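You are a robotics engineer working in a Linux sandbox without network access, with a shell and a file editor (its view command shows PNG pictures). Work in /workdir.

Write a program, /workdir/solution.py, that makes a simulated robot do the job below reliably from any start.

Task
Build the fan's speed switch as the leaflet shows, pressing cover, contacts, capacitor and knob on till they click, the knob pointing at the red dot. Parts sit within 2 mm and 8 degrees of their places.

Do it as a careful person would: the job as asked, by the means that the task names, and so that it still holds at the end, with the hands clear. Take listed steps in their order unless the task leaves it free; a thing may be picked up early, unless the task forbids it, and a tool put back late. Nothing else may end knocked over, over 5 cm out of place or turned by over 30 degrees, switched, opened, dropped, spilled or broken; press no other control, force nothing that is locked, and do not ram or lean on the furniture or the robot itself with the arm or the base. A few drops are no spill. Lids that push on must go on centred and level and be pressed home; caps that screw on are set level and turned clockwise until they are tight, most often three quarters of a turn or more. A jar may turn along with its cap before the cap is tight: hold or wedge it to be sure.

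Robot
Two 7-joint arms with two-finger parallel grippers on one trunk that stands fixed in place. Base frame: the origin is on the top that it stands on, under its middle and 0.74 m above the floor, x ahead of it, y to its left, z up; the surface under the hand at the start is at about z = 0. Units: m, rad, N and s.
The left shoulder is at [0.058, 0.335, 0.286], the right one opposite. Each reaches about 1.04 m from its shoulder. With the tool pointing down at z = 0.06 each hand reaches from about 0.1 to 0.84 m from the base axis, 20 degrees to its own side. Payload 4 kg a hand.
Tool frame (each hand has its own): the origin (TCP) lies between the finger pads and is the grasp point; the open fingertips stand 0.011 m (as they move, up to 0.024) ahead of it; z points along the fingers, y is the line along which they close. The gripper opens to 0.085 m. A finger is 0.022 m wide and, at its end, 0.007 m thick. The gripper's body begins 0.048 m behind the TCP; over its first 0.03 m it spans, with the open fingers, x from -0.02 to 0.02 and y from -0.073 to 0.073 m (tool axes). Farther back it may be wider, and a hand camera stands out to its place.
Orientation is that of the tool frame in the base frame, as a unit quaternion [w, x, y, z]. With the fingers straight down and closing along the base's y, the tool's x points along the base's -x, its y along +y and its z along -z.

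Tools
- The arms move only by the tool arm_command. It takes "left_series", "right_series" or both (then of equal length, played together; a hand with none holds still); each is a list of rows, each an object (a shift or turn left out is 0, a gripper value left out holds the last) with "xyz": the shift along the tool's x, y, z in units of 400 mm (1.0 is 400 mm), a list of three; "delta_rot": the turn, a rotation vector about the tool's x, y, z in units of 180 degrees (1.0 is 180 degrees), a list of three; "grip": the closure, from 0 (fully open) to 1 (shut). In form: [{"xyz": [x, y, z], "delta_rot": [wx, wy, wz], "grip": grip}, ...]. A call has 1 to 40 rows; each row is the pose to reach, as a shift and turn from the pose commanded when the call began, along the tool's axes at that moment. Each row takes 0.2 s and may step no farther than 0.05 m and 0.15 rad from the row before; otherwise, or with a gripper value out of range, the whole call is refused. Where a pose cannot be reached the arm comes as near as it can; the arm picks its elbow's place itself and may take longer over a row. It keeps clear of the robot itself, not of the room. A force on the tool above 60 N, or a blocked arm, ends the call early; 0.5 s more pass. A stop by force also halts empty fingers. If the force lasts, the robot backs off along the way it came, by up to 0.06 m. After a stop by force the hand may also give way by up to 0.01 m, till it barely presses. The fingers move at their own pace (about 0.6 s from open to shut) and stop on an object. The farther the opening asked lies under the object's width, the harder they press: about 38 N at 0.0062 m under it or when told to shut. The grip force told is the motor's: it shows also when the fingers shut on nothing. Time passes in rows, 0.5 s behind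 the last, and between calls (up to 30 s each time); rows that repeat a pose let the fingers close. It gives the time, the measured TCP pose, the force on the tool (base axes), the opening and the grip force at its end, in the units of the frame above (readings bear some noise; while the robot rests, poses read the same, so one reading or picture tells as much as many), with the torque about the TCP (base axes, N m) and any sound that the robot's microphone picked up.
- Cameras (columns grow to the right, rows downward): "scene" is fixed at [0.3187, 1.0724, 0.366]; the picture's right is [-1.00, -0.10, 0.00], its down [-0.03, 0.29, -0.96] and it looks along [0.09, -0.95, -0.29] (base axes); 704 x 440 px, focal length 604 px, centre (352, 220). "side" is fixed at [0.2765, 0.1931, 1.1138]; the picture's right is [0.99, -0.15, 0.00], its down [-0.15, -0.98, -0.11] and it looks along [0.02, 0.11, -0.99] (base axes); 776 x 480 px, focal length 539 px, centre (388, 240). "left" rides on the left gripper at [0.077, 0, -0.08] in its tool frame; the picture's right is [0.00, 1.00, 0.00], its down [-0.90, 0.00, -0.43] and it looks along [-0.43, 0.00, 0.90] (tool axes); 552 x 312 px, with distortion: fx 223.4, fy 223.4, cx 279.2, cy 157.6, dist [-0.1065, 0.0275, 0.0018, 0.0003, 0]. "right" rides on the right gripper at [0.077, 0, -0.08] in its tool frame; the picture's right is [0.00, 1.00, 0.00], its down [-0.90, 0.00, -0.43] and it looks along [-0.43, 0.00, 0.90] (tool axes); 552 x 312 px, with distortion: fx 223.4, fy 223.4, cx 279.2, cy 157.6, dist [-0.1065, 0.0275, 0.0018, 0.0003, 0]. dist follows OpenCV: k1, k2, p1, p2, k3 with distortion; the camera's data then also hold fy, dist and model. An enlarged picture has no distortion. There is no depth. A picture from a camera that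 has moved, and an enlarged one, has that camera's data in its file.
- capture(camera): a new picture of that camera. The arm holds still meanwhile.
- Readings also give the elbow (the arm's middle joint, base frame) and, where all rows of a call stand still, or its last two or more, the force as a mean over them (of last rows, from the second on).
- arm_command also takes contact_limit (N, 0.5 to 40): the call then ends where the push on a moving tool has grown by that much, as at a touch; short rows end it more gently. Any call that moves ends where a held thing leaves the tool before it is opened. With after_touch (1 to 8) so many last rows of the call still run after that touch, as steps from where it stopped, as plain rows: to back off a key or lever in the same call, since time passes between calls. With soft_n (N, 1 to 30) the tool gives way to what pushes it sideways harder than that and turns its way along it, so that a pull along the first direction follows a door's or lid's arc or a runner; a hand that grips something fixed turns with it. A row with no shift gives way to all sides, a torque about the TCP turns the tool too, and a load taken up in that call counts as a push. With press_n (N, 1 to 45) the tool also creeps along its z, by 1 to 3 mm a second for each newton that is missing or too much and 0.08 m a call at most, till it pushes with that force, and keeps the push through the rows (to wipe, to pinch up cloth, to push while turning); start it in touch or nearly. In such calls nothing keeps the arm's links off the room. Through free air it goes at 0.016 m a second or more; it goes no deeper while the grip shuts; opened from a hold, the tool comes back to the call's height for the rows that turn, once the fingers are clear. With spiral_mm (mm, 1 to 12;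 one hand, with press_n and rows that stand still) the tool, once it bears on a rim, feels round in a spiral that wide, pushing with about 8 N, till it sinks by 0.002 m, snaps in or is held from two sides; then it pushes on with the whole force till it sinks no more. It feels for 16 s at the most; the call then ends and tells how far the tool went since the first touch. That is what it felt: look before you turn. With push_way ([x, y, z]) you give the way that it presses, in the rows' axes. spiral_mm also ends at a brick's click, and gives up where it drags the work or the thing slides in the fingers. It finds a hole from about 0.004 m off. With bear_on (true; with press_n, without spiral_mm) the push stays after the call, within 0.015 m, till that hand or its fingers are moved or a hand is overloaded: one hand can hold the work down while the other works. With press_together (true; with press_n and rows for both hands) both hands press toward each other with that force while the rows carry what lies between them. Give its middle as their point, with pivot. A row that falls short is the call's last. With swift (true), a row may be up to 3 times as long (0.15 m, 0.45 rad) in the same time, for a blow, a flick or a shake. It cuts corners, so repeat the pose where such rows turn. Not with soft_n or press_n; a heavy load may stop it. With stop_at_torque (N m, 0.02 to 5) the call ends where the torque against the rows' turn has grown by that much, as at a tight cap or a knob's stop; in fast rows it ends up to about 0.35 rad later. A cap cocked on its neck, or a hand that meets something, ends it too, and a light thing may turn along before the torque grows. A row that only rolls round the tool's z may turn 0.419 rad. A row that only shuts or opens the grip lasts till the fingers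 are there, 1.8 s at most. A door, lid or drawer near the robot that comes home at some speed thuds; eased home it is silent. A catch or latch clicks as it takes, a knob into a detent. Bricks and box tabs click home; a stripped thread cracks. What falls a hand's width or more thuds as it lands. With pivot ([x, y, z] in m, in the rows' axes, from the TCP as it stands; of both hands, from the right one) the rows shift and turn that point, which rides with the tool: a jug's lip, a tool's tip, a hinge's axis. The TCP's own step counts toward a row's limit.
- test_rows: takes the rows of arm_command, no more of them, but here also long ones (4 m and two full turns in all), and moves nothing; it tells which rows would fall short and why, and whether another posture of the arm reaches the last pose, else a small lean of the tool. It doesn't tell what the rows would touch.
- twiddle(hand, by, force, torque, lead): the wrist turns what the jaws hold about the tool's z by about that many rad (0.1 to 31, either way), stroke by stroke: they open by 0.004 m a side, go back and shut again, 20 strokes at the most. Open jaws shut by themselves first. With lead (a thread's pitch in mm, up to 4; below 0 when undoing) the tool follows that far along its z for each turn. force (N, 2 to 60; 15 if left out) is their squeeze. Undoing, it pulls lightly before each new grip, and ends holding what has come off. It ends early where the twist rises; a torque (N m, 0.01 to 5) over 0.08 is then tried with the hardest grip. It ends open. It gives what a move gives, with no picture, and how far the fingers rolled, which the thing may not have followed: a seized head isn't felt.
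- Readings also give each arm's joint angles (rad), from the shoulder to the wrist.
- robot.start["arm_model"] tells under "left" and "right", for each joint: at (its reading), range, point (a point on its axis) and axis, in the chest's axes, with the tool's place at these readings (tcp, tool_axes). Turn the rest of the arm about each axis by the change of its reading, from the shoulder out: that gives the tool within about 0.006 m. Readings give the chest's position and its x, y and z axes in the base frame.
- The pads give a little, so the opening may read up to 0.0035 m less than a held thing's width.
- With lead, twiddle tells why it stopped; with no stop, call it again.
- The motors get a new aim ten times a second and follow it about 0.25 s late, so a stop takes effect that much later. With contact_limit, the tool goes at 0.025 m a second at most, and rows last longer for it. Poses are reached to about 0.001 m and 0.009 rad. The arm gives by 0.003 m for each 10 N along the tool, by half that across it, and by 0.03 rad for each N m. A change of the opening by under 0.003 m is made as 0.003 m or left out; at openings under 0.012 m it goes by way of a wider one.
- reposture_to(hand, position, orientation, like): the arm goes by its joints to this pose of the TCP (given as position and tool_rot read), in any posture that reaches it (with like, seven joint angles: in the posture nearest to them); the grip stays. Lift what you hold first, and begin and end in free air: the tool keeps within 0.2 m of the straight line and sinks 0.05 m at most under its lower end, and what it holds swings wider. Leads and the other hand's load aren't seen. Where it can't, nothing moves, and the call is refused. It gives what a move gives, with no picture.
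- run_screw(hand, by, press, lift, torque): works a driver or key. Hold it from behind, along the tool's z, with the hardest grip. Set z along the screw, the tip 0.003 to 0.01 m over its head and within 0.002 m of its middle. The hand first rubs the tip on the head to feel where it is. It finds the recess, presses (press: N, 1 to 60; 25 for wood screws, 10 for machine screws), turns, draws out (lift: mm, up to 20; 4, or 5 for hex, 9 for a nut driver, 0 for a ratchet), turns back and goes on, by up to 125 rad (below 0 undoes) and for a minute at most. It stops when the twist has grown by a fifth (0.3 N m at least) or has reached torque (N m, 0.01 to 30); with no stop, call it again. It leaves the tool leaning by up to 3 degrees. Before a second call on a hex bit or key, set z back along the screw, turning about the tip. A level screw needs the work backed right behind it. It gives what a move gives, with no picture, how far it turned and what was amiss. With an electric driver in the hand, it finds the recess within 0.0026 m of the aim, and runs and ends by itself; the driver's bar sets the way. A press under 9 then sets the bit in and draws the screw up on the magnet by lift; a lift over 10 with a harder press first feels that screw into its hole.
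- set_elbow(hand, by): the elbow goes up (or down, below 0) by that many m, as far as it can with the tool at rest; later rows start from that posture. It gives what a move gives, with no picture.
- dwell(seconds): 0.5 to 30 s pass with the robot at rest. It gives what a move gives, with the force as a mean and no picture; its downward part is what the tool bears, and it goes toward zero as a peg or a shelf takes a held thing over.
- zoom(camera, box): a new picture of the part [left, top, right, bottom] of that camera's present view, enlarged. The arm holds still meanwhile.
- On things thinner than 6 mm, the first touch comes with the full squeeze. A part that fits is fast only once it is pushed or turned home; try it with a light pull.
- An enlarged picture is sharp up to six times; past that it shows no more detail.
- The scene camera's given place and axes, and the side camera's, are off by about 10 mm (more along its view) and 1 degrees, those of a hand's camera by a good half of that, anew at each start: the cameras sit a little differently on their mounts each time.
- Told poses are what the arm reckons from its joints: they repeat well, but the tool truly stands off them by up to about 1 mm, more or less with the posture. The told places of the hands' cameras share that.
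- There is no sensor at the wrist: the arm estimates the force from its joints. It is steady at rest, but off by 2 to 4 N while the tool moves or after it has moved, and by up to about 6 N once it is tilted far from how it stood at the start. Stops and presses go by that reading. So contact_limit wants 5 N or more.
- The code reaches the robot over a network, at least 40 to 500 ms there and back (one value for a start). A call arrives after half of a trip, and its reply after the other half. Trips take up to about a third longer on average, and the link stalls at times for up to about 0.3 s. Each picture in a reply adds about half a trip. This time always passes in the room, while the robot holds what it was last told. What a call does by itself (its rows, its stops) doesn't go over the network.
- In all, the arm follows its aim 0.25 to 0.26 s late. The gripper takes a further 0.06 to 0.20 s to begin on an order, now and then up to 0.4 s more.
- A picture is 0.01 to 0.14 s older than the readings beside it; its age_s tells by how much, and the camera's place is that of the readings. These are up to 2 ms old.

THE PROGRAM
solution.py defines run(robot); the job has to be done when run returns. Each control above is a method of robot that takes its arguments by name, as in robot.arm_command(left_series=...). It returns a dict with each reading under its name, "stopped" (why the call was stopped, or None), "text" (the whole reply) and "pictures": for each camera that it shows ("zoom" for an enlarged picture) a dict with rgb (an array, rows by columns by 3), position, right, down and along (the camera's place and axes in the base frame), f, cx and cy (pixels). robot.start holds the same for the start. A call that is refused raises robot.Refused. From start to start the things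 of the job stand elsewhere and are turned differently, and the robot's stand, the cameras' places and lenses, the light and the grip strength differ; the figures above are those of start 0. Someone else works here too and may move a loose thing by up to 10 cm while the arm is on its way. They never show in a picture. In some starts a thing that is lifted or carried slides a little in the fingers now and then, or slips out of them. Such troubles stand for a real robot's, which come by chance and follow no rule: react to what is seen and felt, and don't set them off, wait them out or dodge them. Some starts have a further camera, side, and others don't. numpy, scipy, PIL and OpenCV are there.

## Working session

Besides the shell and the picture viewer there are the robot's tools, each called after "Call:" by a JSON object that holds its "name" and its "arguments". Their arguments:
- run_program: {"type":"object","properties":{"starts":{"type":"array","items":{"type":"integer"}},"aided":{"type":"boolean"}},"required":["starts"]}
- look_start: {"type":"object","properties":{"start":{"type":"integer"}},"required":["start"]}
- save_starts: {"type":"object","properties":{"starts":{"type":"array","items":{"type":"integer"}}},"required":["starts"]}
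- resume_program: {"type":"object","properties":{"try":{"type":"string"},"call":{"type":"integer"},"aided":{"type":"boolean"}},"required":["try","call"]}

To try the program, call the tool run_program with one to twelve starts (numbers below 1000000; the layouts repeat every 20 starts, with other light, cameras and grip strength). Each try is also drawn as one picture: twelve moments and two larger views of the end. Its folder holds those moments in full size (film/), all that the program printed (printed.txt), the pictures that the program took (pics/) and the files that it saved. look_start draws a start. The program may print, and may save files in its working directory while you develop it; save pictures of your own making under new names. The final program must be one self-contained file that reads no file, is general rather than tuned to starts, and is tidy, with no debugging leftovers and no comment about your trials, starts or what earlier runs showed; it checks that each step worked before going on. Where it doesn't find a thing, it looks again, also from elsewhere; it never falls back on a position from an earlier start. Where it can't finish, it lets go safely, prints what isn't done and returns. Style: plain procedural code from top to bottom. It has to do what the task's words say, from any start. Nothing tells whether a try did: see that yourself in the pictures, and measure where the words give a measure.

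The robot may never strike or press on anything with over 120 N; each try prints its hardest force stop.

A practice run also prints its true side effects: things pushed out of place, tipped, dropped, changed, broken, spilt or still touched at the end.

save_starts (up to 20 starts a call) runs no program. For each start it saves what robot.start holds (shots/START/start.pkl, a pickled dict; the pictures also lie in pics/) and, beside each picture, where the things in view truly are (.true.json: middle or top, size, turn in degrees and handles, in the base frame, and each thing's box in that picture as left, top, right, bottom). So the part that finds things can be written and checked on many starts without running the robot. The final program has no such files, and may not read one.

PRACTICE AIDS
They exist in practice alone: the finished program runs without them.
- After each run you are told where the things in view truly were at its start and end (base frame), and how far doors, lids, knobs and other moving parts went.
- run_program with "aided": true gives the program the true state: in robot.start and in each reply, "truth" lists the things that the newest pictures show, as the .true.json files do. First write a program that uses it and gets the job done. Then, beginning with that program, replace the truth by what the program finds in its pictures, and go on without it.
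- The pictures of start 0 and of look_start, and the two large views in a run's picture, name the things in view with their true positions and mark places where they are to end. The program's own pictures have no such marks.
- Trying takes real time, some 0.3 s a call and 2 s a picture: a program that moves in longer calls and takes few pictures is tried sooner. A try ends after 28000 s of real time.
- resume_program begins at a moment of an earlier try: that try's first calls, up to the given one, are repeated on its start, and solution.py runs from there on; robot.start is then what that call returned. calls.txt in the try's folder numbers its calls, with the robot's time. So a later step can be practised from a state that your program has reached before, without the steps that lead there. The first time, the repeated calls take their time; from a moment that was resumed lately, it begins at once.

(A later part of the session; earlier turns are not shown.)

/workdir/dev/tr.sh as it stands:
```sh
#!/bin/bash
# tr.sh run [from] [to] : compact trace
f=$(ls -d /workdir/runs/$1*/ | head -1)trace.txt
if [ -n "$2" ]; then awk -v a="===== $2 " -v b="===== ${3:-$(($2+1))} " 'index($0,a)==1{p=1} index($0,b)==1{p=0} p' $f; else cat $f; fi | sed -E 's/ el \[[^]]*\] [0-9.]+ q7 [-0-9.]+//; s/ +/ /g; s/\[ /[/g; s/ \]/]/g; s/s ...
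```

Call:
{"name": "run_program", "arguments": {"starts": [479,481,484,494,497,498,480,482,483,485,486,487]}}

```text
start 479: the program ran to its end; ended at 544 s after 383 calls; force stops 0; side effects: none; picture: runs/039_start479/film.png
truly, at the start (base frame, m): weighted fan foot middle [0.188, 0.124, 0.025], turned -99.0 degrees; key spring middle [0.185, 0.429, 0.011], turned -90.0 degrees; red switch key middle [0.247, 0.341, 0.017], turned -90.0 degrees; key spring middle [0.185, 0.385, 0.011], turned -90.0 degrees; white switch key middle [0.247, 0.429, 0.017], turned -90.0 degrees; key spring middle [0.185, 0.341, 0.011], turned -90.0 degrees; yellow switch key middle [0.247, 0.297, 0.017], turned -90.0 degrees; key spring middle [0.185, 0.297, 0.011], turned -90.0 degrees; blue switch key middle [0.247, 0.385, 0.017], turned -90.0 degrees; latch bar middle [0.319, 0.363, 0.012], turned -90.0 degrees; contact block middle [0.167, -0.068, 0.016], turned -88.0 degrees; contact block middle [0.169, -0.124, 0.016], turned -88.0 degrees; contact block middle [0.171, -0.18, 0.016], turned -88.0 degrees; switch cover middle [0.301, -0.119, 0.014], turned -88.0 degrees; capacitor middle [0.223, -0.078, 0.019], turned -88.0 degrees; timer knob middle [0.226, -0.166, 0.013], turned -88.0 degrees
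truly, at the end (base frame, m): weighted fan foot middle [0.188, 0.124, 0.025], turned -99.0 degrees; key spring middle [0.138, 0.093, 0.031], turned -97.0 degrees; red switch key middle [0.151, 0.169, 0.05], turned -99.0 degrees; key spring middle [0.143, 0.118, 0.031], turned -99.0 degrees; white switch key middle [0.146, 0.143, 0.05], turned -99.0 degrees; key spring middle [0.15, 0.17, 0.031], turned -42.0 degrees; yellow switch key middle [0.142, 0.118, 0.05], turned -99.0 degrees; key spring middle [0.146, 0.144, 0.031], turned -65.0 degrees; blue switch key middle [0.138, 0.092, 0.05], turned -99.0 degrees; latch bar middle [0.168, 0.127, 0.032], turned -99.0 degrees; contact block middle [0.193, 0.083, 0.036], turned -99.0 degrees; contact block middle [0.202, 0.135, 0.036], turned -99.0 degrees; contact block middle [0.197, 0.109, 0.036], turned -99.0 degrees; switch cover middle [0.152, 0.129, 0.034], turned -99.0 degrees; capacitor middle [0.246, 0.171, 0.038], turned -99.0 degrees; timer knob middle [0.23, 0.058, 0.034], turned -98.0 degrees
The speed switch is built.

start 481: the program ran to its end; ended at 564 s after 372 calls; force stops 0; side effects: none; picture: runs/039_start481/film.png
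truly, at the start (base frame, m): weighted fan foot middle [0.232, -0.088, 0.025], turned -101.0 degrees; key spring middle [0.155, 0.219, 0.011], turned -88.0 degrees; red switch key middle [0.219, 0.133, 0.017], turned -88.0 degrees; key spring middle [0.156, 0.175, 0.011], turned -88.0 degrees; white switch key middle [0.217, 0.221, 0.017], turned -88.0 degrees; key spring middle [0.157, 0.131, 0.011], turned -88.0 degrees; yellow switch key middle [0.221, 0.089, 0.017], turned -88.0 degrees; key spring middle [0.159, 0.087, 0.011], turned -88.0 degrees; blue switch key middle [0.218, 0.177, 0.017], turned -88.0 degrees; latch bar middle [0.291, 0.158, 0.012], turned -88.0 degrees; contact block middle [0.168, -0.269, 0.016], turned -90.0 degrees; contact block middle [0.168, -0.325, 0.016], turned -90.0 degrees; contact block middle [0.168, -0.381, 0.016], turned -90.0 degrees; switch cover middle [0.3, -0.325, 0.014], turned -90.0 degrees; capacitor middle [0.224, -0.281, 0.019], turned -90.0 degrees; timer knob middle [0.224, -0.369, 0.013], turned -90.0 degrees
truly, at the end (base frame, m): weighted fan foot middle [0.232, -0.088, 0.025], turned -101.0 degrees; red switch key middle [0.196, -0.042, 0.05], turned -100.0 degrees; white switch key middle [0.192, -0.067, 0.05], turned -101.0 degrees; yellow switch key middle [0.187, -0.093, 0.05], turned -100.0 degrees; blue switch key middle [0.182, -0.119, 0.05], turned -100.0 degrees; latch bar middle [0.213, -0.085, 0.032], turned -101.0 degrees; contact block middle [0.242, -0.103, 0.036], turned -100.0 degrees; contact block middle [0.237, -0.129, 0.036], turned -101.0 degrees; contact block middle [0.246, -0.078, 0.036], turned -101.0 degrees; switch cover middle [0.197, -0.082, 0.034], turned -101.0 degrees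; capacitor middle [0.292, -0.043, 0.038], turned -101.0 degrees; timer knob middle [0.273, -0.155, 0.034], turned -99.0 degrees; contact tray middle [0.24, -0.325, 0.006], turned -90.0 degrees; switch leaflet middle [0.529, -0.075, 0.133], turned -85.0 degrees; key tray middle [0.229, 0.156, 0.006], turned -88.0 degrees
The speed switch is built.

start 484: the program ran to its end; ended at 595 s after 384 calls; force stops 0; side effects: none; picture: runs/039_start484/film.png
truly, at the start (base frame, m): weighted fan foot middle [0.214, -0.085, 0.025], turned -84.0 degrees; key spring middle [0.153, 0.223, 0.011], turned -86.0 degrees; red switch key middle [0.221, 0.139, 0.017], turned -86.0 degrees; key spring middle [0.156, 0.179, 0.011], turned -86.0 degrees; white switch key middle [0.215, 0.227, 0.017], turned -86.0 degrees; key spring middle [0.159, 0.135, 0.011], turned -86.0 degrees; yellow switch key middle [0.224, 0.096, 0.017], turned -86.0 degrees; key spring middle [0.162, 0.091, 0.011], turned -86.0 degrees; blue switch key middle [0.218, 0.183, 0.017], turned -86.0 degrees; latch bar middle [0.291, 0.166, 0.012], turned -86.0 degrees; contact block middle [0.173, -0.262, 0.016], turned -91.0 degrees; contact block middle [0.172, -0.318, 0.016], turned -91.0 degrees; contact block middle [0.172, -0.374, 0.016], turned -91.0 degrees; switch cover middle [0.304, -0.32, 0.014], turned -91.0 degrees; capacitor middle [0.229, -0.275, 0.019], turned -91.0 degrees; timer knob middle [0.228, -0.363, 0.013], turned -91.0 degrees
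truly, at the end (base frame, m): weighted fan foot middle [0.215, -0.085, 0.025], turned -84.0 degrees; key spring middle [0.175, -0.128, 0.031], turned -48.0 degrees; red switch key middle [0.167, -0.05, 0.05], turned -84.0 degrees; key spring middle [0.172, -0.102, 0.031], turned -49.0 degrees; white switch key middle [0.17, -0.076, 0.05], turned -84.0 degrees; yellow switch key middle [0.172, -0.102, 0.05], turned -84.0 degrees; blue switch key middle [0.175, -0.128, 0.05], turned -84.0 degrees; latch bar middle [0.195, -0.087, 0.032], turned -84.0 degrees; contact block middle [0.23, -0.122, 0.036], turned -84.0 degrees; contact block middle [0.225, -0.07, 0.036], turned -84.0 degrees; contact block middle [0.228, -0.096, 0.036], turned -84.0 degrees; switch cover middle [0.179, -0.088, 0.034], turned -84.0 degrees; capacitor middle [0.259, -0.024, 0.039], turned -84.0 degrees; timer knob middle [0.272, -0.137, 0.034], turned -84.0 degrees; contact tray middle [0.244, -0.319, 0.006], turned -91.0 degrees; switch leaflet middle [0.515, -0.079, 0.133], turned -90.0 degrees
Trying again: the latch bar is not where it was.
The speed switch is built.

start 494: the program ran to its end; ended at 630 s after 399 calls; force stops 0; side effects: none; picture: runs/039_start494/film.png
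truly, at the start (base frame, m): weighted fan foot middle [0.187, 0.129, 0.025], turned -89.0 degrees; red switch key middle [0.251, 0.34, 0.017], turned -92.0 degrees; white switch key middle [0.253, 0.428, 0.017], turned -92.0 degrees; yellow switch key middle [0.25, 0.296, 0.017], turned -92.0 degrees; blue switch key middle [0.252, 0.384, 0.017], turned -92.0 degrees; latch bar middle [0.324, 0.36, 0.012], turned -92.0 degrees; contact block middle [0.161, -0.069, 0.016], turned -94.0 degrees; contact block middle [0.157, -0.125, 0.016], turned -94.0 degrees; contact block middle [0.153, -0.181, 0.016], turned -94.0 degrees; switch cover middle [0.289, -0.134, 0.014], turned -94.0 degrees; capacitor middle [0.216, -0.085, 0.019], turned -94.0 degrees; timer knob middle [0.21, -0.173, 0.013], turned -94.0 degrees; switch leaflet middle [0.499, 0.124, 0.133], turned -92.0 degrees; key tray middle [0.262, 0.362, 0.006], turned -92.0 degrees; contact tray middle [0.229, -0.13, 0.006], turned -94.0 degrees; motor casting tray middle [0.508, 0.335, 0.686], turned -90.0 degrees
truly, at the end (base frame, m): weighted fan foot middle [0.25, 0.105, 0.025], turned -88.0 degrees; key spring middle [0.207, 0.065, 0.031], turned -90.0 degrees; red switch key middle [0.204, 0.143, 0.05], turned -89.0 degrees; key spring middle [0.205, 0.142, 0.031], turned -89.0 degrees; white switch key middle [0.206, 0.117, 0.05], turned -88.0 degrees; key spring middle [0.206, 0.116, 0.031], turned -90.0 degrees; yellow switch key middle [0.206, 0.09, 0.05], turned -89.0 degrees; key spring middle [0.206, 0.09, 0.031], turned -58.0 degrees; blue switch key middle [0.207, 0.064, 0.05], turned -89.0 degrees; latch bar middle [0.23, 0.104, 0.032], turned -88.0 degrees; contact block middle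 [0.262, 0.092, 0.036], turned -89.0 degrees; contact block middle [0.261, 0.118, 0.036], turned -90.0 degrees; contact block middle [0.263, 0.066, 0.036], turned -89.0 degrees; switch cover middle [0.214, 0.103, 0.034], turned -88.0 degrees; capacitor middle [0.298, 0.162, 0.039], turned -88.0 degrees; timer knob middle [0.303, 0.048, 0.034], turned -89.0 degrees
The speed switch is built.

start 497: the program ran to its end; ended at 691 s after 378 calls; force stops 0; side effects: none; picture: runs/039_start497/film.png
truly, at the start (base frame, m): weighted fan foot middle [0.232, -0.101, 0.025], turned -87.0 degrees; key spring middle [0.156, 0.215, 0.011], turned -88.0 degrees; red switch key middle [0.221, 0.129, 0.017], turned -88.0 degrees; key spring middle [0.157, 0.171, 0.011], turned -88.0 degrees; white switch key middle [0.218, 0.217, 0.017], turned -88.0 degrees; key spring middle [0.159, 0.127, 0.011], turned -88.0 degrees; yellow switch key middle [0.222, 0.085, 0.017], turned -88.0 degrees; key spring middle [0.161, 0.083, 0.011], turned -88.0 degrees; blue switch key middle [0.219, 0.173, 0.017], turned -88.0 degrees; latch bar middle [0.292, 0.154, 0.012], turned -88.0 degrees; contact block middle [0.168, -0.269, 0.016], turned -90.0 degrees; contact block middle [0.168, -0.325, 0.016], turned -90.0 degrees; contact block middle [0.168, -0.381, 0.016], turned -90.0 degrees; switch cover middle [0.3, -0.325, 0.014], turned -90.0 degrees; capacitor middle [0.224, -0.281, 0.019], turned -90.0 degrees; timer knob middle [0.224, -0.369, 0.013], turned -90.0 degrees
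truly, at the end (base frame, m): weighted fan foot middle [0.232, -0.101, 0.025], turned -87.0 degrees; red switch key middle [0.187, -0.065, 0.05], turned -87.0 degrees; white switch key middle [0.188, -0.091, 0.05], turned -87.0 degrees; yellow switch key middle [0.189, -0.117, 0.05], turned -87.0 degrees; blue switch key middle [0.191, -0.142, 0.05], turned -87.0 degrees; latch bar middle [0.213, -0.102, 0.032], turned -87.0 degrees; contact block middle [0.246, -0.139, 0.036], turned -87.0 degrees; contact block middle [0.245, -0.113, 0.036], turned -86.0 degrees; contact block middle [0.244, -0.087, 0.036], turned -87.0 degrees; switch cover middle [0.196, -0.103, 0.034], turned -87.0 degrees; capacitor middle [0.279, -0.042, 0.038], turned -87.0 degrees; timer knob middle [0.287, -0.156, 0.034], turned -87.0 degrees; contact tray middle [0.24, -0.325, 0.006], turned -90.0 degrees; switch leaflet middle [0.505, -0.081, 0.133], turned -88.0 degrees; key tray middle [0.23, 0.152, 0.006], turned -88.0 degrees
The speed switch is built.

start 498: the program ran to its end; ended at 683 s after 378 calls; force stops 0; side effects: none; picture: runs/039_start498/film.png
truly, at the start (base frame, m): weighted fan foot middle [0.368, -0.184, 0.025], turned -56.0 degrees; key spring middle [0.127, 0.005, 0.011], turned -44.0 degrees; red switch key middle [0.234, -0.011, 0.017], turned -44.0 degrees; key spring middle [0.159, -0.026, 0.011], turned -44.0 degrees; white switch key middle [0.17, 0.05, 0.017], turned -44.0 degrees; key spring middle [0.191, -0.056, 0.011], turned -44.0 degrees; yellow switch key middle [0.266, -0.041, 0.017], turned -44.0 degrees; key spring middle [0.223, -0.086, 0.011], turned -44.0 degrees; blue switch key middle [0.202, 0.019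, 0.017], turned -44.0 degrees; latch bar middle [0.267, 0.056, 0.012], turned -44.0 degrees; contact block middle [0.447, -0.357, 0.016], turned -46.0 degrees; contact block middle [0.486, -0.397, 0.016], turned -46.0 degrees; contact block middle [0.525, -0.437, 0.016], turned -46.0 degrees; switch cover middle [0.581, -0.305, 0.014], turned -46.0 degrees; capacitor middle [0.496, -0.326, 0.019], turned -46.0 degrees; timer knob middle [0.557, -0.39, 0.013], turned -46.0 degrees
truly, at the end (base frame, m): weighted fan foot middle [0.368, -0.184, 0.025], turned -56.0 degrees; key spring middle [0.339, -0.219, 0.031], turned 172.0 degrees; red switch key middle [0.309, -0.177, 0.05], turned -56.0 degrees; key spring middle [0.324, -0.197, 0.031], turned -159.0 degrees; white switch key middle [0.324, -0.198, 0.05], turned -56.0 degrees; key spring middle [0.353, -0.242, 0.031], turned -156.0 degrees; yellow switch key middle [0.339, -0.22, 0.05], turned -56.0 degrees; key spring middle [0.309, -0.176, 0.031], turned -161.0 degrees; blue switch key middle [0.353, -0.241, 0.05], turned -56.0 degrees; latch bar middle [0.352, -0.195, 0.032], turned -56.0 degrees; contact block middle [0.4, -0.21, 0.036], turned -56.0 degrees; contact block middle [0.37, -0.167, 0.036], turned -56.0 degrees; contact block middle [0.385, -0.188, 0.036], turned -56.0 degrees; switch cover middle [0.338, -0.204, 0.034], turned -56.0 degrees; capacitor middle [0.377, -0.11, 0.039], turned -56.0 degrees; timer knob middle [0.443, -0.203, 0.034], turned -55.0 degrees
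The speed switch is built.

start 480: the program ran to its end; ended at 652 s after 368 calls; force stops 0; side effects: none; picture: runs/039_start480/film.png
truly, at the start (base frame, m): weighted fan foot middle [0.346, 0.22, 0.025], turned -131.0 degrees; key spring middle [0.536, 0.464, 0.011], turned -118.0 degrees; red switch key middle [0.549, 0.357, 0.017], turned -118.0 degrees; key spring middle [0.515, 0.426, 0.011], turned -118.0 degrees; white switch key middle [0.59, 0.435, 0.017], turned -118.0 degrees; key spring middle [0.494, 0.387, 0.011], turned -118.0 degrees; yellow switch key middle [0.528, 0.319, 0.017], turned -118.0 degrees; key spring middle [0.473, 0.348, 0.011], turned -118.0 degrees; blue switch key middle [0.57, 0.396, 0.017], turned -118.0 degrees; latch bar middle [0.622, 0.343, 0.012], turned -118.0 degrees; contact block middle [0.211, 0.115, 0.016], turned -135.0 degrees; contact block middle [0.172, 0.076, 0.016], turned -135.0 degrees; contact block middle [0.132, 0.036, 0.016], turned -135.0 degrees; switch cover middle [0.265, -0.018, 0.014], turned -135.0 degrees; capacitor middle [0.243, 0.067, 0.019], turned -135.0 degrees; timer knob middle [0.18, 0.005, 0.013], turned -135.0 degrees
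truly, at the end (base frame, m): weighted fan foot middle [0.346, 0.22, 0.025], turned -131.0 degrees; key spring middle [0.288, 0.22, 0.031], turned -97.0 degrees; red switch key middle [0.338, 0.278, 0.05], turned -131.0 degrees; key spring middle [0.304, 0.239, 0.031], turned -68.0 degrees; white switch key middle [0.321, 0.258, 0.05], turned -131.0 degrees; key spring middle [0.321, 0.259, 0.031], turned -65.0 degrees; yellow switch key middle [0.304, 0.239, 0.05], turned -131.0 degrees; key spring middle [0.338, 0.278, 0.031], turned -63.0 degrees; blue switch key middle [0.287, 0.219, 0.05], turned -131.0 degrees; latch bar middle [0.331, 0.233, 0.032], turned -131.0 degrees; contact block middle [0.347, 0.202, 0.036], turned -131.0 degrees; contact block middle [0.33, 0.183, 0.036], turned -131.0 degrees; contact block middle [0.364, 0.222, 0.036], turned -131.0 degrees; switch cover middle [0.319, 0.244, 0.034], turned -131.0 degrees; capacitor middle [0.42, 0.23, 0.039], turned -130.0 degrees; timer knob middle [0.348, 0.142, 0.034], turned -130.0 degrees
Trying again: the knob is not where it was.
The speed switch is built.

start 482: the program ran to its end; ended at 526 s after 344 calls; force stops 0; side effects: none; picture: runs/039_start482/film.png
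truly, at the start (base frame, m): weighted fan foot middle [0.382, 0.209, 0.025], turned -143.0 degrees; key spring middle [0.573, 0.455, 0.011], turned -136.0 degrees; red switch key middle [0.554, 0.349, 0.017], turned -136.0 degrees; key spring middle [0.542, 0.425, 0.011], turned -136.0 degrees; white switch key middle [0.617, 0.411, 0.017], turned -136.0 degrees; key spring middle [0.51, 0.394, 0.011], turned -136.0 degrees; yellow switch key middle [0.522, 0.319, 0.017], turned -136.0 degrees; key spring middle [0.479, 0.363, 0.011], turned -136.0 degrees; blue switch key middle [0.585, 0.38, 0.017], turned -136.0 degrees; latch bar middle [0.62, 0.313, 0.012], turned -136.0 degrees; contact block middle [0.217, 0.114, 0.016], turned -137.0 degrees; contact block middle [0.177, 0.076, 0.016], turned -137.0 degrees; contact block middle [0.136, 0.037, 0.016], turned -137.0 degrees; switch cover middle [0.267, -0.02, 0.014], turned -137.0 degrees; capacitor middle [0.247, 0.065, 0.019], turned -137.0 degrees; timer knob middle [0.183, 0.005, 0.013], turned -137.0 degrees
truly, at the end (base frame, m): weighted fan foot middle [0.382, 0.209, 0.025], turned -143.0 degrees; key spring middle [0.325, 0.221, 0.031], turned -101.0 degrees; red switch key middle [0.387, 0.268, 0.05], turned -143.0 degrees; key spring middle [0.346, 0.236, 0.031], turned -101.0 degrees; white switch key middle [0.366, 0.252, 0.05], turned -143.0 degrees; key spring middle [0.366, 0.251, 0.031], turned -103.0 degrees; yellow switch key middle [0.345, 0.236, 0.05], turned -143.0 degrees; key spring middle [0.387, 0.268, 0.031], turned -96.0 degrees; blue switch key middle [0.324, 0.22, 0.05], turned -143.0 degrees; latch bar middle [0.37, 0.225, 0.032], turned -143.0 degrees; contact block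 middle [0.358, 0.176, 0.036], turned -142.0 degrees; contact block middle [0.379, 0.191, 0.036], turned -144.0 degrees; contact block middle [0.4, 0.207, 0.036], turned -144.0 degrees; switch cover middle [0.361, 0.238, 0.034], turned -143.0 degrees; capacitor middle [0.457, 0.203, 0.039], turned -143.0 degrees; timer knob middle [0.367, 0.132, 0.034], turned -143.0 degrees
The speed switch is built.

start 483: the program ran to its end; ended at 629 s after 376 calls; force stops 0; side effects: none; picture: runs/039_start483/film.png
truly, at the start (base frame, m): weighted fan foot middle [0.357, 0.211, 0.025], turned -137.0 degrees; key spring middle [0.586, 0.448, 0.011], turned -138.0 degrees; red switch key middle [0.562, 0.343, 0.017], turned -138.0 degrees; key spring middle [0.553, 0.418, 0.011], turned -138.0 degrees; white switch key middle [0.627, 0.402, 0.017], turned -138.0 degrees; key spring middle [0.52, 0.389, 0.011], turned -138.0 degrees; yellow switch key middle [0.529, 0.313, 0.017], turned -138.0 degrees; key spring middle [0.488, 0.359, 0.011], turned -138.0 degrees; blue switch key middle [0.595, 0.372, 0.017], turned -138.0 degrees; latch bar middle [0.627, 0.304, 0.012], turned -138.0 degrees; contact block middle [0.225, 0.1, 0.016], turned -136.0 degrees; contact block middle [0.185, 0.061, 0.016], turned -136.0 degrees; contact block middle [0.145, 0.022, 0.016], turned -136.0 degrees; switch cover middle [0.278, -0.033, 0.014], turned -136.0 degrees; capacitor middle [0.256, 0.052, 0.019], turned -136.0 degrees; timer knob middle [0.193, -0.01, 0.013], turned -136.0 degrees
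truly, at the end (base frame, m): weighted fan foot middle [0.357, 0.211, 0.025], turned -137.0 degrees; key spring middle [0.299, 0.216, 0.031], turned -92.0 degrees; red switch key middle [0.355, 0.269, 0.05], turned -137.0 degrees; key spring middle [0.318, 0.233, 0.031], turned -95.0 degrees; white switch key middle [0.336, 0.252, 0.05], turned -137.0 degrees; key spring middle [0.336, 0.251, 0.031], turned -94.0 degrees; yellow switch key middle [0.318, 0.234, 0.05], turned -137.0 degrees; key spring middle [0.356, 0.269, 0.031], turned -93.0 degrees; blue switch key middle [0.299, 0.216, 0.05], turned -137.0 degrees; latch bar middle [0.344, 0.225, 0.032], turned -137.0 degrees; contact block middle [0.356, 0.193, 0.036], turned -138.0 degrees; contact block middle [0.375, 0.211, 0.036], turned -137.0 degrees; contact block middle [0.337, 0.175, 0.036], turned -137.0 degrees; switch cover middle [0.332, 0.237, 0.034], turned -137.0 degrees; capacitor middle [0.432, 0.213, 0.039], turned -137.0 degrees; timer knob middle [0.351, 0.133, 0.034], turned -136.0 degrees
The speed switch is built.

start 485: the program ran to its end; ended at 326 s after 191 calls; force stops 0; side effects: none; picture: runs/039_start485/film.png
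truly, at the start (base frame, m): weighted fan foot middle [0.393, 0.215, 0.025], turned -133.0 degrees; key spring middle [0.558, 0.462, 0.011], turned -135.0 degrees; red switch key middle [0.54, 0.356, 0.017], turned -135.0 degrees; key spring middle [0.527, 0.431, 0.011], turned -135.0 degrees; white switch key middle [0.602, 0.418, 0.017], turned -135.0 degrees; key spring middle [0.496, 0.4, 0.011], turned -135.0 degrees; yellow switch key middle [0.508, 0.325, 0.017], turned -135.0 degrees; key spring middle [0.465, 0.368, 0.011], turned -135.0 degrees; blue switch key middle [0.571, 0.387, 0.017], turned -135.0 degrees; latch bar middle [0.606, 0.32, 0.012], turned -135.0 degrees; contact block middle [0.229, 0.109, 0.016], turned -135.0 degrees; contact block middle [0.19, 0.07, 0.016], turned -135.0 degrees; contact block middle [0.151, 0.03, 0.016], turned -135.0 degrees; switch cover middle [0.284, -0.023, 0.014], turned -135.0 degrees; capacitor middle [0.261, 0.062, 0.019], turned -135.0 degrees; timer knob middle [0.199, -0.001, 0.013], turned -135.0 degrees
truly, at the end (base frame, m): weighted fan foot middle [0.393, 0.215, 0.025], turned -133.0 degrees; key spring middle [0.558, 0.462, 0.011], turned -135.0 degrees; red switch key middle [0.54, 0.356, 0.017], turned -135.0 degrees; key spring middle [0.527, 0.431, 0.011], turned -135.0 degrees; white switch key middle [0.602, 0.418, 0.017], turned -135.0 degrees; key spring middle [0.496, 0.4, 0.011], turned -135.0 degrees; yellow switch key middle [0.486, 0.344, 0.017], turned -136.0 degrees; key spring middle [0.465, 0.368, 0.011], turned -135.0 degrees; blue switch key middle [0.571, 0.387, 0.017], turned -135.0 degrees; latch bar middle [0.506, 0.277, 0.027], turned -129.0 degrees; contact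 block middle [0.229, 0.109, 0.016], turned -135.0 degrees; contact block middle [0.19, 0.07, 0.016], turned -135.0 degrees; contact block middle [0.151, 0.03, 0.016], turned -135.0 degrees; switch cover middle [0.284, -0.023, 0.014], turned -135.0 degrees; capacitor middle [0.261, 0.062, 0.019], turned -135.0 degrees; timer knob middle [0.199, -0.001, 0.013], turned -135.0 degrees
Trying again: a move was stopped: stopped in row 11 (left hand): the held thing left the tool; the commanded pose is now the measured one.
Trying again: the fingers did not get hold of the latch bar.
Trying again: the fingers met something on their way down to the latch bar.
Trying again: the fingers did not get hold of the latch bar.
Trying again: the fingers did not get hold of the latch bar.
Trying again: the fingers met something on their way down to the latch bar.
Trying again: the fingers did not get hold of the latch bar.
Stopped: the latch bar could not be found or fitted. Not done: latch bar, spring, spring, spring, spring, red key, white key, yellow key, blue key, cover, contact, contact, contact, capacitor, knob.

start 486: the program ran to its end; ended at 485 s after 355 calls; force stops 0; side effects: none; picture: runs/039_start486/film.png
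truly, at the start (base frame, m): weighted fan foot middle [0.401, 0.2, 0.025], turned -140.0 degrees; key spring middle [0.551, 0.469, 0.011], turned -132.0 degrees; red switch key middle [0.538, 0.363, 0.017], turned -132.0 degrees; key spring middle [0.521, 0.437, 0.011], turned -132.0 degrees; white switch key middle [0.597, 0.428, 0.017], turned -132.0 degrees; key spring middle [0.492, 0.404, 0.011], turned -132.0 degrees; yellow switch key middle [0.508, 0.33, 0.017], turned -132.0 degrees; key spring middle [0.462, 0.372, 0.011], turned -132.0 degrees; blue switch key middle [0.567, 0.395, 0.017], turned -132.0 degrees; latch bar middle [0.606, 0.33, 0.012], turned -132.0 degrees; contact block middle [0.205, 0.147, 0.016], turned -133.0 degrees; contact block middle [0.167, 0.106, 0.016], turned -133.0 degrees; contact block middle [0.128, 0.065, 0.016], turned -133.0 degrees; switch cover middle [0.263, 0.016, 0.014], turned -133.0 degrees; capacitor middle [0.238, 0.1, 0.019], turned -133.0 degrees; timer knob middle [0.178, 0.035, 0.013], turned -133.0 degrees
truly, at the end (base frame, m): weighted fan foot middle [0.401, 0.2, 0.025], turned -140.0 degrees; key spring middle [0.343, 0.209, 0.031], turned -118.0 degrees; red switch key middle [0.403, 0.259, 0.05], turned -140.0 degrees; key spring middle [0.364, 0.226, 0.031], turned -96.0 degrees; white switch key middle [0.383, 0.242, 0.05], turned -140.0 degrees; key spring middle [0.383, 0.243, 0.031], turned -95.0 degrees; yellow switch key middle [0.363, 0.226, 0.05], turned -140.0 degrees; key spring middle [0.403, 0.26, 0.031], turned -89.0 degrees; blue switch key middle [0.343, 0.209, 0.05], turned -140.0 degrees; latch bar middle [0.389, 0.215, 0.032], turned -140.0 degrees; contact block middle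 [0.379, 0.166, 0.036], turned -140.0 degrees; contact block middle [0.419, 0.2, 0.036], turned -141.0 degrees; contact block middle [0.399, 0.183, 0.036], turned -141.0 degrees; switch cover middle [0.378, 0.228, 0.034], turned -140.0 degrees; capacitor middle [0.476, 0.198, 0.039], turned -140.0 degrees; timer knob middle [0.391, 0.123, 0.034], turned -139.0 degrees
The speed switch is built.

start 487: the program ran to its end; ended at 472 s after 348 calls; force stops 0; side effects: none; picture: runs/039_start487/film.png
truly, at the start (base frame, m): weighted fan foot middle [0.398, 0.205, 0.025], turned -130.0 degrees; key spring middle [0.552, 0.479, 0.011], turned -137.0 degrees; red switch key middle [0.53, 0.374, 0.017], turned -137.0 degrees; key spring middle [0.52, 0.449, 0.011], turned -137.0 degrees; white switch key middle [0.594, 0.434, 0.017], turned -137.0 degrees; key spring middle [0.488, 0.419, 0.011], turned -137.0 degrees; yellow switch key middle [0.498, 0.344, 0.017], turned -137.0 degrees; key spring middle [0.456, 0.389, 0.011], turned -137.0 degrees; blue switch key middle [0.562, 0.404, 0.017], turned -137.0 degrees; latch bar middle [0.595, 0.337, 0.012], turned -137.0 degrees; contact block middle [0.195, 0.136, 0.016], turned -130.0 degrees; contact block middle [0.159, 0.093, 0.016], turned -130.0 degrees; contact block middle [0.123, 0.051, 0.016], turned -130.0 degrees; switch cover middle [0.26, 0.008, 0.014], turned -130.0 degrees; capacitor middle [0.23, 0.091, 0.019], turned -130.0 degrees; timer knob middle [0.173, 0.024, 0.013], turned -130.0 degrees
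truly, at the end (base frame, m): weighted fan foot middle [0.398, 0.205, 0.025], turned -130.0 degrees; key spring middle [0.34, 0.203, 0.031], turned -121.0 degrees; red switch key middle [0.389, 0.263, 0.05], turned -130.0 degrees; key spring middle [0.356, 0.223, 0.031], turned -95.0 degrees; white switch key middle [0.372, 0.243, 0.05], turned -129.0 degrees; key spring middle [0.389, 0.264, 0.031], turned -84.0 degrees; yellow switch key middle [0.356, 0.223, 0.05], turned -130.0 degrees; key spring middle [0.373, 0.243, 0.031], turned -86.0 degrees; blue switch key middle [0.339, 0.203, 0.05], turned -130.0 degrees; latch bar middle [0.383, 0.217, 0.032], turned -130.0 degrees; contact block middle [0.399, 0.187, 0.036], turned -129.0 degrees; contact block middle [0.382, 0.167, 0.036], turned -130.0 degrees; contact block middle [0.416, 0.207, 0.036], turned -130.0 degrees; switch cover middle [0.37, 0.228, 0.034], turned -130.0 degrees; capacitor middle [0.472, 0.216, 0.039], turned -129.0 degrees; timer knob middle [0.401, 0.127, 0.034], turned -129.0 degrees
The speed switch is built.
```

```bash
cd /workdir; dev/tr.sh 039_start485 0 99 | cut -c1-260 | head -120
```

```text
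===== 0 latch bar t 47.4 call 31
 send l go_over 7 gap 0.0850 to [565. 336.7 170.] err [-0.1 0.9 -0.3] F [0.0, 0.7, -0.2] op 0.0853 t 50.2
 mosaic#6 [565. 366.7 3.5]
 parts [('red key', [539.8, 355.8, 3.5], 45, 0.85), ('blue key', [570.9, 386.8, 3.5], 45, 0.85), ('yellow key', [508.6, 324.7, 3.5], 45, 0.83), ('white key', [602.1, 417.9, 3.5], 45, 0.8), ('spring', [527.2, 430.4, 3.5], 0, 0.73), ('spring', [496.0, 399.7, 3.5
 odd truth []
 choose pick_up left cost 1.0 gap 14 lean [-0. 0.] rolls [0.81 1.12] 6.3s
 send l pick_up 9 gap 0.0144 to [585. 327.8 134.9] err [-0.5 0.3 0.6] F [-0.3, 2.6, -0.9] op 0.0143 t 64.1
 send l pick_up 9 gap 0.0144 to [605.1 318.7 100.] err [-0.3 0.2 0.] F [-1.2, 2.2, 0.6] op 0.0143 t 66.7
 set_elbow 0.09999999999999998 [0.176, 0.764, 0.276, 1.436, -0.229, 0.974, -0.63] [0.3489, 0.2839, 0.5879] None 68.5
 locate#7 sight_part latch bar q 0.76 d [-1.9 -0.9 -0. -0. -0. 3.5] 0.1s
 send l pick_up 17 cl10 to [605.8 320.6 33.8] err [0.2 0.2 -0.3] F [0.4, 1.4, 0.9] op 0.0143 t 73.4
 locate#8 sight_part latch bar q 0.76 d [0.4 0.1 0. 0. -0. -3.8] 0.1s
 send l pick_up 2 gap 0.0000 to [605.8 320.6 33.8] err [0.3 0.1 -0.1] F [0.4, 1.5, 0.8] op 0.0025 t 75.7
 send l hover 13 to [378.7 228.8 105.1] err [58.5 23.1 -0.5] F [1.0, 0.8, 0.5] op 0.0 ['stopped in row 11 (left hand): the held thing left the tool; the commanded pose is now the measured one'] t 78.7
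!!! TROUBLE travel a move was stopped: stopped in row 11 (left hand): the held thing left the tool; the commanded pose is now the measured one
 send l go_over 4 gap 0.0850 to [437.2 281.9 170.] err [-0.7 0.2 0.] F [-0.7, 0.4, -0.7] op 0.0853 t 81.1
 mosaic#9 [437.2 251.9 104.6]
 parts [('yellow key', [508.7, 324.7, 3.5], 45, 0.86), ('spring', [464.5, 368.9, 3.5], 0, 0.82), ('latch bar', [506.6, 276.8, 3.5], 54, 0.53)] 3.7s
 odd truth []
 choose pick_up left cost 1.1 gap 14 lean [0. 0.] rolls [1.07 1.12] 2.7s
 send l pick_up 4 gap 0.0144 to [506.6 276.8 100.] err [0.3 0.1 -0.6] F [-1.1, 0.3, -0.7] op 0.0143 t 89.5
 locate#10 sight_part latch bar q 0.68 d [4.8 -3.6 -0. -0. 0. -72.8] 0.1s
 send l pick_up 18 cl10 to [500.9 275.1 33.8] err [0. -0.6 2.5] F [-2.9, 0.0, 7.3] op 0.0143 t 94.6
 locate#11 sight_part latch bar q 0.58 d [-1.1 -0.8 -0. 0. -0. -5.7] 0.1s
 send l pick_up 2 gap 0.0000 to [500.9 275.1 33.8] err [0.7 -0.7 2.3] F [-3.4, -0.6, 4.8] op 0.0099 t 97.1
 send l pick_up 2 gap 0.0144 to [500.9 275.1 33.8] err [0.6 -0.7 2.4] F [-2.3, 0.0, 0.4] op 0.0143 t 99.0
!!! TROUBLE pick_up the fingers did not get hold of the latch bar
 send l lift_clear 8 to [500.9 275.1 100.] err [0.4 -0.4 0.9] F [-1.7, 0.7, -2.7] op 0.0143 t 101.5
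 send l go_over 4 gap 0.0850 to [506.6 306.8 170.] err [0.4 0.3 0.] F [0.0, 1.5, 0.3] op 0.0853 t 103.8
 mosaic#12 [506.6 276.8 3.5]
 parts [('blue key', [571.0, 387.7, 3.6], 45, 0.9), ('red key', [539.8, 356.3, 3.5], 45, 0.87), ('spring', [495.5, 400.4, 3.5], 0, 0.79), ('yellow key', [508.6, 325.1, 3.5], 44, 0.78), ('spring', [464.4, 369.1, 3.5], 0, 0.76), ('latch bar', [505.4, 277.8, 3.5]
 odd truth []
 choose pick_up left cost 1.7 gap 14 lean [-0. -0.] rolls [-2.14 -2.02] 4.2s
 send l pick_up 13 gap 0.0144 to [506. 292.4 135.] err [0.4 -0.5 -0.5] F [0.3, 0.5, 0.7] op 0.0139 t 115.5
 send l pick_up 13 gap 0.0144 to [505.4 277.8 100.] err [0.2 -0.3 -0.2] F [-1.6, 0.9, 0.4] op 0.0139 t 119.0
 set_elbow 0.09999999999999998 [-0.143, 0.623, -0.38, 1.787, 0.305, 0.791, 1.866] [0.3, 0.3699, 0.629] None 120.3
 locate#13 sight_part latch bar q 0.64 d [14.5 -0.5 0. 0. 0. -3.5] 0.1s
 send l pick_up 19 cl10 to [495.8 266.9 33.9] err [0.1 -0.3 14.5] F [-1.5, 1.9, 0.8] op 0.0139 ["TOUCH row 17] t 125.3
!!! TROUBLE pick_up the fingers met something on their way down to the latch bar
 send l lift_clear 7 to [495.8 266.9 100.] err [-0.2 0.1 0.] F [-1.0, 0.9, -1.1] op 0.0139 t 127.6
 send l go_over 6 gap 0.0850 to [505.4 247.8 170.] err [-0.5 -0.3 0.2] F [-0.5, 1.2, -1.0] op 0.0853 t 130.8
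 mosaic#14 [505.4 277.8 3.5]
 parts [('yellow key', [485.5, 343.9, 3.5], 43, 0.86), ('red key', [539.6, 355.3, 3.4], 45, 0.84), ('spring', [464.6, 368.8, 3.5], 0, 0.69), ('latch bar', [508.3, 282.7, 3.5], 50, 0.51), ('blue key', [569.6, 384.8, 3.5], 64, 0.44)] 5.1s
 odd truth []
 choose pick_up left cost 5.1 gap 14 lean [-0. -0.] rolls [0.97 1.12] 4.9s
 send l pick_up 14 gap 0.0144 to [506.8 265.9 133.6] err [0.4 0.3 -0.3] F [-0.7, 0.7, -0.5] op 0.0143 t 143.6
 send l pick_up 13 gap 0.0144 to [508.3 282.7 100.] err [0.1 0.3 0.4] F [-0.7, 1.4, 0.5] op 0.0143 t 147.0
 locate#15 sight_part latch bar q 0.65 d [11. -0.3 -0. -0. -0. -9.9] 0.1s
 send l pick_up 19 cl10 to [501. 274.4 33.8] err [0.5 -0.3 2.5] F [-3.0, -0.2, 5.7] op 0.0143 t 152.3
 locate#16 sight_part latch bar q 0.59 d [-0. -0.4 0. 0. -0. 3.1] 0.1s
 send l pick_up 2 gap 0.0000 to [501. 274.4 33.8] err [0.5 0.2 2.3] F [-3.7, 2.1, 6.8] op 0.0099 t 154.7
 send l pick_up 2 gap 0.0144 to [501. 274.4 33.8] err [0.6 0.2 2.4] F [-2.1, 0.9, -0.2] op 0.0143 t 157.1
!!! TROUBLE pick_up the fingers did not get hold of the latch bar
 send l lift_clear 8 to [501. 274.4 100.] err [0.4 -0. -0.4] F [-0.6, 0.6, -2.2] op 0.0143 t 159.6
 send l go_over 6 gap 0.0850 to [508.3 312.7 170.] err [-0.1 0.2 -0.2] F [-1.6, 0.6, -0.2] op 0.0853 t 162.8
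 mosaic#17 [508.3 282.7 3.5]
 parts [('blue key', [570.6, 387.4, 3.6], 45, 0.91), ('red key', [539.5, 356.1, 3.5], 45, 0.89), ('yellow key', [485.2, 344.6, 3.5], 43, 0.81), ('spring', [495.2, 400.2, 3.5], 0, 0.81), ('spring', [464.1, 369.0, 3.5], 0, 0.75), ('latch bar', [504.1, 276.1, 3.5
 odd truth []
 choose pick_up left cost 5.7 gap 14 lean [-0. -0.] rolls [-2.15 -2.02] 4.4s
 send l pick_up 13 gap 0.0144 to [506.2 294.4 135.] err [0.2 -0. -0.1] F [0.2, 0.5, 0.4] op 0.0149 t 174.6
 send l pick_up 13 gap 0.0144 to [504.1 276.1 100.] err [0.3 -0.2 -0.5] F [-0.7, 1.7, 1.6] op 0.0149 t 178.1
 set_elbow 0.09999999999999998 [-0.033, 0.597, -0.225, 1.798, 0.185, 0.764, 1.979] [0.2951, 0.3429, 0.6349] None 179.6
 locate#18 sight_part latch bar q 0.61 d [10.5 -0.5 0. 0. 0. 0.6] 0.1s
 send l pick_up 19 cl10 to [496.9 268.3 33.8] err [0.3 -0.6 2.5] F [-0.8, 0.0, 4.4] op 0.0149 t 184.9
 locate#19 sight_part latch bar q 0.47 d [1.6 0.2 -0. -0. -0. -13.7] 0.1s
 send l pick_up 2 gap 0.0000 to [496.9 268.3 33.8] err [-0. -0.6 2.7] F [-0.9, -0.4, 6.1] op 0.0099 t 187.2
 send l pick_up 2 gap 0.0144 to [496.9 268.3 33.8] err [-0.6 0.2 2.4] F [-2.8, 2.1, 5.8] op 0.0143 t 188.6
!!! TROUBLE pick_up the fingers did not get hold of the latch bar
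 send l lift_clear 8 to [496.9 268.3 100.] err [-0.5 -0. 0.1] F [-1.4, 2.0, -1.5] op 0.0143 t 191.1
 send l go_over 4 gap 0.0850 to [504.1 246.1 170.] err [0.2 -0.3 0.6] F [-0.3, 1.9, -1.2] op 0.0853 t 193.4
 mosaic#20 [504.1 276.1 3.5]
 parts [('red key', [539.8, 355.7, 3.5], 45, 0.86), ('yellow key', [485.7, 344.2, 3.5], 43, 0.86), ('spring', [464.9, 368.8, 3.5], 0, 0.7)] 5.5s
 odd truth []
 send l go_over 12 gap 0.0850 to [239. -12.7 170.] err [0. -0.9 -1.7] F [0.4, 1.9, -0.1] op 0.0853 t 206.2
 mosaic#21 [239. 17.3 3.5]
 parts [('cover', [283.7, -23.4, 3.6], -135, 0.9), ('contact', [229.2, 109.9, 3.5], 45, 0.79), ('contact', [150.3, 30.0, 3.5], 43, 0.77), ('contact', [189.8, 70.0, 3.5], 45, 0.76), ('knob', [198.8, -1.5, 3.5], -135, 0.75), ('capacitor', [260.7, 61.7, 3.4], 46,
 odd truth []
 send l go_over 14 gap 0.0850 to [398.8 187.8 169.7] err [0.5 0.4 -0.6] F [-0.6, -0.5, -1.2] op 0.0853 t 220.4
 send l go_over 13 gap 0.0850 to [565. 396.7 170.] err [0.4 1.1 -0.1] F [-0.7, 0.6, -1.8] op 0.0853 t 224.0
 set_elbow 0.09999999999999998 [0.161, 0.618, 0.485, 1.51, -0.311, 1.086, -0.946] [0.3039, 0.2973, 0.6271] None 225.4
 mosaic#22 [565. 366.7 3.5]
 parts [('blue key', [570.9, 386.8, 3.5], 45, 0.87), ('red key', [539.8, 355.6, 3.5], 45, 0.83), ('spring', [557.9, 462.1, 3.5], 0, 0.83), ('white key', [602.0, 418.0, 3.5], 45, 0.79), ('yellow key', [485.7, 344.0, 3.5], 43, 0.78), ('spring', [526.7, 430.8, 3.
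 odd truth []
 send l go_over 14 gap 0.0850 to [386.4 172.6 170.1] err [-0.1 0.4 0.7] F [-0.2, 2.2, 1.3] op 0.0853 t 237.9
 send l go_over 13 gap 0.0850 to [239. -12.7 170.] err [0.3 -0.6 -0.9] F [0.4, 0.6, -0.1] op 0.0853 t 241.4
 mosaic#23 [239. 17.3 3.5]
 parts [('cover', [283.9, -23.4, 3.6], -135, 0.9), ('contact', [229.6, 110.2, 3.5], 45, 0.8), ('contact', [150.5, 30.2, 3.5], 43, 0.78), ('contact', [190.0, 70.2, 3.5], 45, 0.76), ('knob', [199.0, -1.3, 3.5], -135, 0.72), ('capacitor', [261.0, 62.0, 3.4], 45, 
 odd truth []
 send l go_over 12 gap 0.0850 to [318.2 119.7 169.8] err [0.8 0.1 -0.6] F [-1.6, 0.1, -0.6] op 0.0853 t 253.9
 send l go_over 11 gap 0.0850 to [387.4 235.6 170.] err [0.6 -0.5 -0.5] F [-1.1, 1.7, 0.2] op 0.0853 t 257.0
 mosaic#24 [387.4 205.6 0.]
 parts [] 1.9s
 odd truth []
 send l go_over 12 gap 0.0850 to [467.4 289.3 169.9] err [0.8 -1. -0.] F [-0.8, 0.2, 0.6] op 0.0853 t 265.8
 send l go_over 11 gap 0.0850 to [537.4 336.5 170.] err [0.3 0.1 -0.7] F [-0.7, -0.2, -0.1] op 0.0853 t 268.9
 mosaic#25 [537.4 366.5 0.]
 parts [('blue key', [570.8, 387.0, 3.5], 45, 0.88), ('red key', [539.6, 355.9, 3.5], 44, 0.84), ('yellow key', [485.5, 344.5, 3.5], 43, 0.84), ('white key', [601.9, 418.1, 3.6], 45, 0.81), ('spring', [464.5, 368.9, 3.5], 0, 0.74), ('spring', [495.8, 400.0, 3.
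 odd truth []
 choose pick_up left cost 9.1 gap 14 lean [0. 0.] rolls [0.96 1.12] 9.6s
 send l pick_up 12 gap 0.0144 to [520.8 307. 133.3] err [-0.2 -0.5 -0.4] F [-0.2, 2.6, 0.0] op 0.0143 t 283.2
 send l pick_up 11 gap 0.0144 to [505.6 280.1 100.] err [0.6 -0.4 -0.4] F [-0.1, 1.0, -1.3] op 0.0143 t 286.3
 locate#26 sight_part latch bar q 0.68 d [6.8 0.8 -0. -0. 0. 7.9] 0.1s
 send l pick_up 18 cl10 to [501.8 274.4 33.8] err [0.5 -0.3 2.4] F [0.8, 0.7, 2.5] op 0.0143 ["TOUCH row 18] t 291.5
!!! TROUBLE pick_up the fingers met something on their way down to the latch bar
 send l lift_clear 8 to [501.8 274.4 100.] err [0.6 -0.5 -0.2] F [0.4, 1.7, -2.2] op 0.0143 t 294.0
 send l go_over 6 gap 0.0850 to [505.6 310.1 170.] err [0.2 0.2 0.5] F [-0.5, -0.3, -1.0] op 0.0853 t 297.2
 mosaic#27 [505.6 280.1 3.5]
 parts [('blue key', [571.1, 387.3, 3.6], 45, 0.91), ('red key', [540.0, 356.0, 3.5], 45, 0.88), ('yellow key', [485.7, 344.4, 3.5], 43, 0.82), ('spring', [495.7, 400.1, 3.5], 0, 0.81), ('spring', [464.6, 368.8, 3.5], 0, 0.73), ('latch bar', [504.7, 275.6, 3.5
 odd truth []
 choose pick_up left cost 9.7 gap 14 lean [0. -0.] rolls [-2.15 -2.02] 5.8s
 send l pick_up 13 gap 0.0144 to [505.2 292.9 135.1] err [-0.2 0. 0.4] F [0.0, 1.1, -0.4] op 0.0149 t 308.6
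 send l pick_up 13 gap 0.0144 to [504.7 275.6 100.] err [-0.1 -0.6 -0.6] F [-1.2, 1.3, 1.0] op 0.0149 t 312.0
 locate#28 sight_part latch bar q 0.63 d [-0.7 -0.2 -0. 0. -0. 16.1] 0.1s
 send l pick_up 17 cl10 to [505.1 276.2 33.8] err [0.4 -0.1 2.5] F [-1.0, 3.2, 6.6] op 0.0149 t 316.9
 locate#29 sight_part latch bar q 0.52 d [3.6 -0.4 0. -0. 0. -4.5] 0.1s
 send l pick_up 2 gap 0.0000 to [505.1 276.2 33.8] err [0.7 -0.1 2.6] F [-0.3, 1.6, 5.6] op 0.0099 t 319.2
 send l pick_up 2 gap 0.0144 to [505.1 276.2 33.8] err [0.7 -0.1 2.6] F [-0.4, 1.8, 1.3] op 0.0143 t 321.1
!!! TROUBLE pick_up the fingers did not get hold of the latch bar
!!! TROUBLE do_step the latch bar could not be found or fitted
 send l lift_clear 8 to [505.1 276.2 100.] err [-0.5 0.2 0.4] F [1.0, 1.1, -0.2] op 0.0143 t 323.6
```

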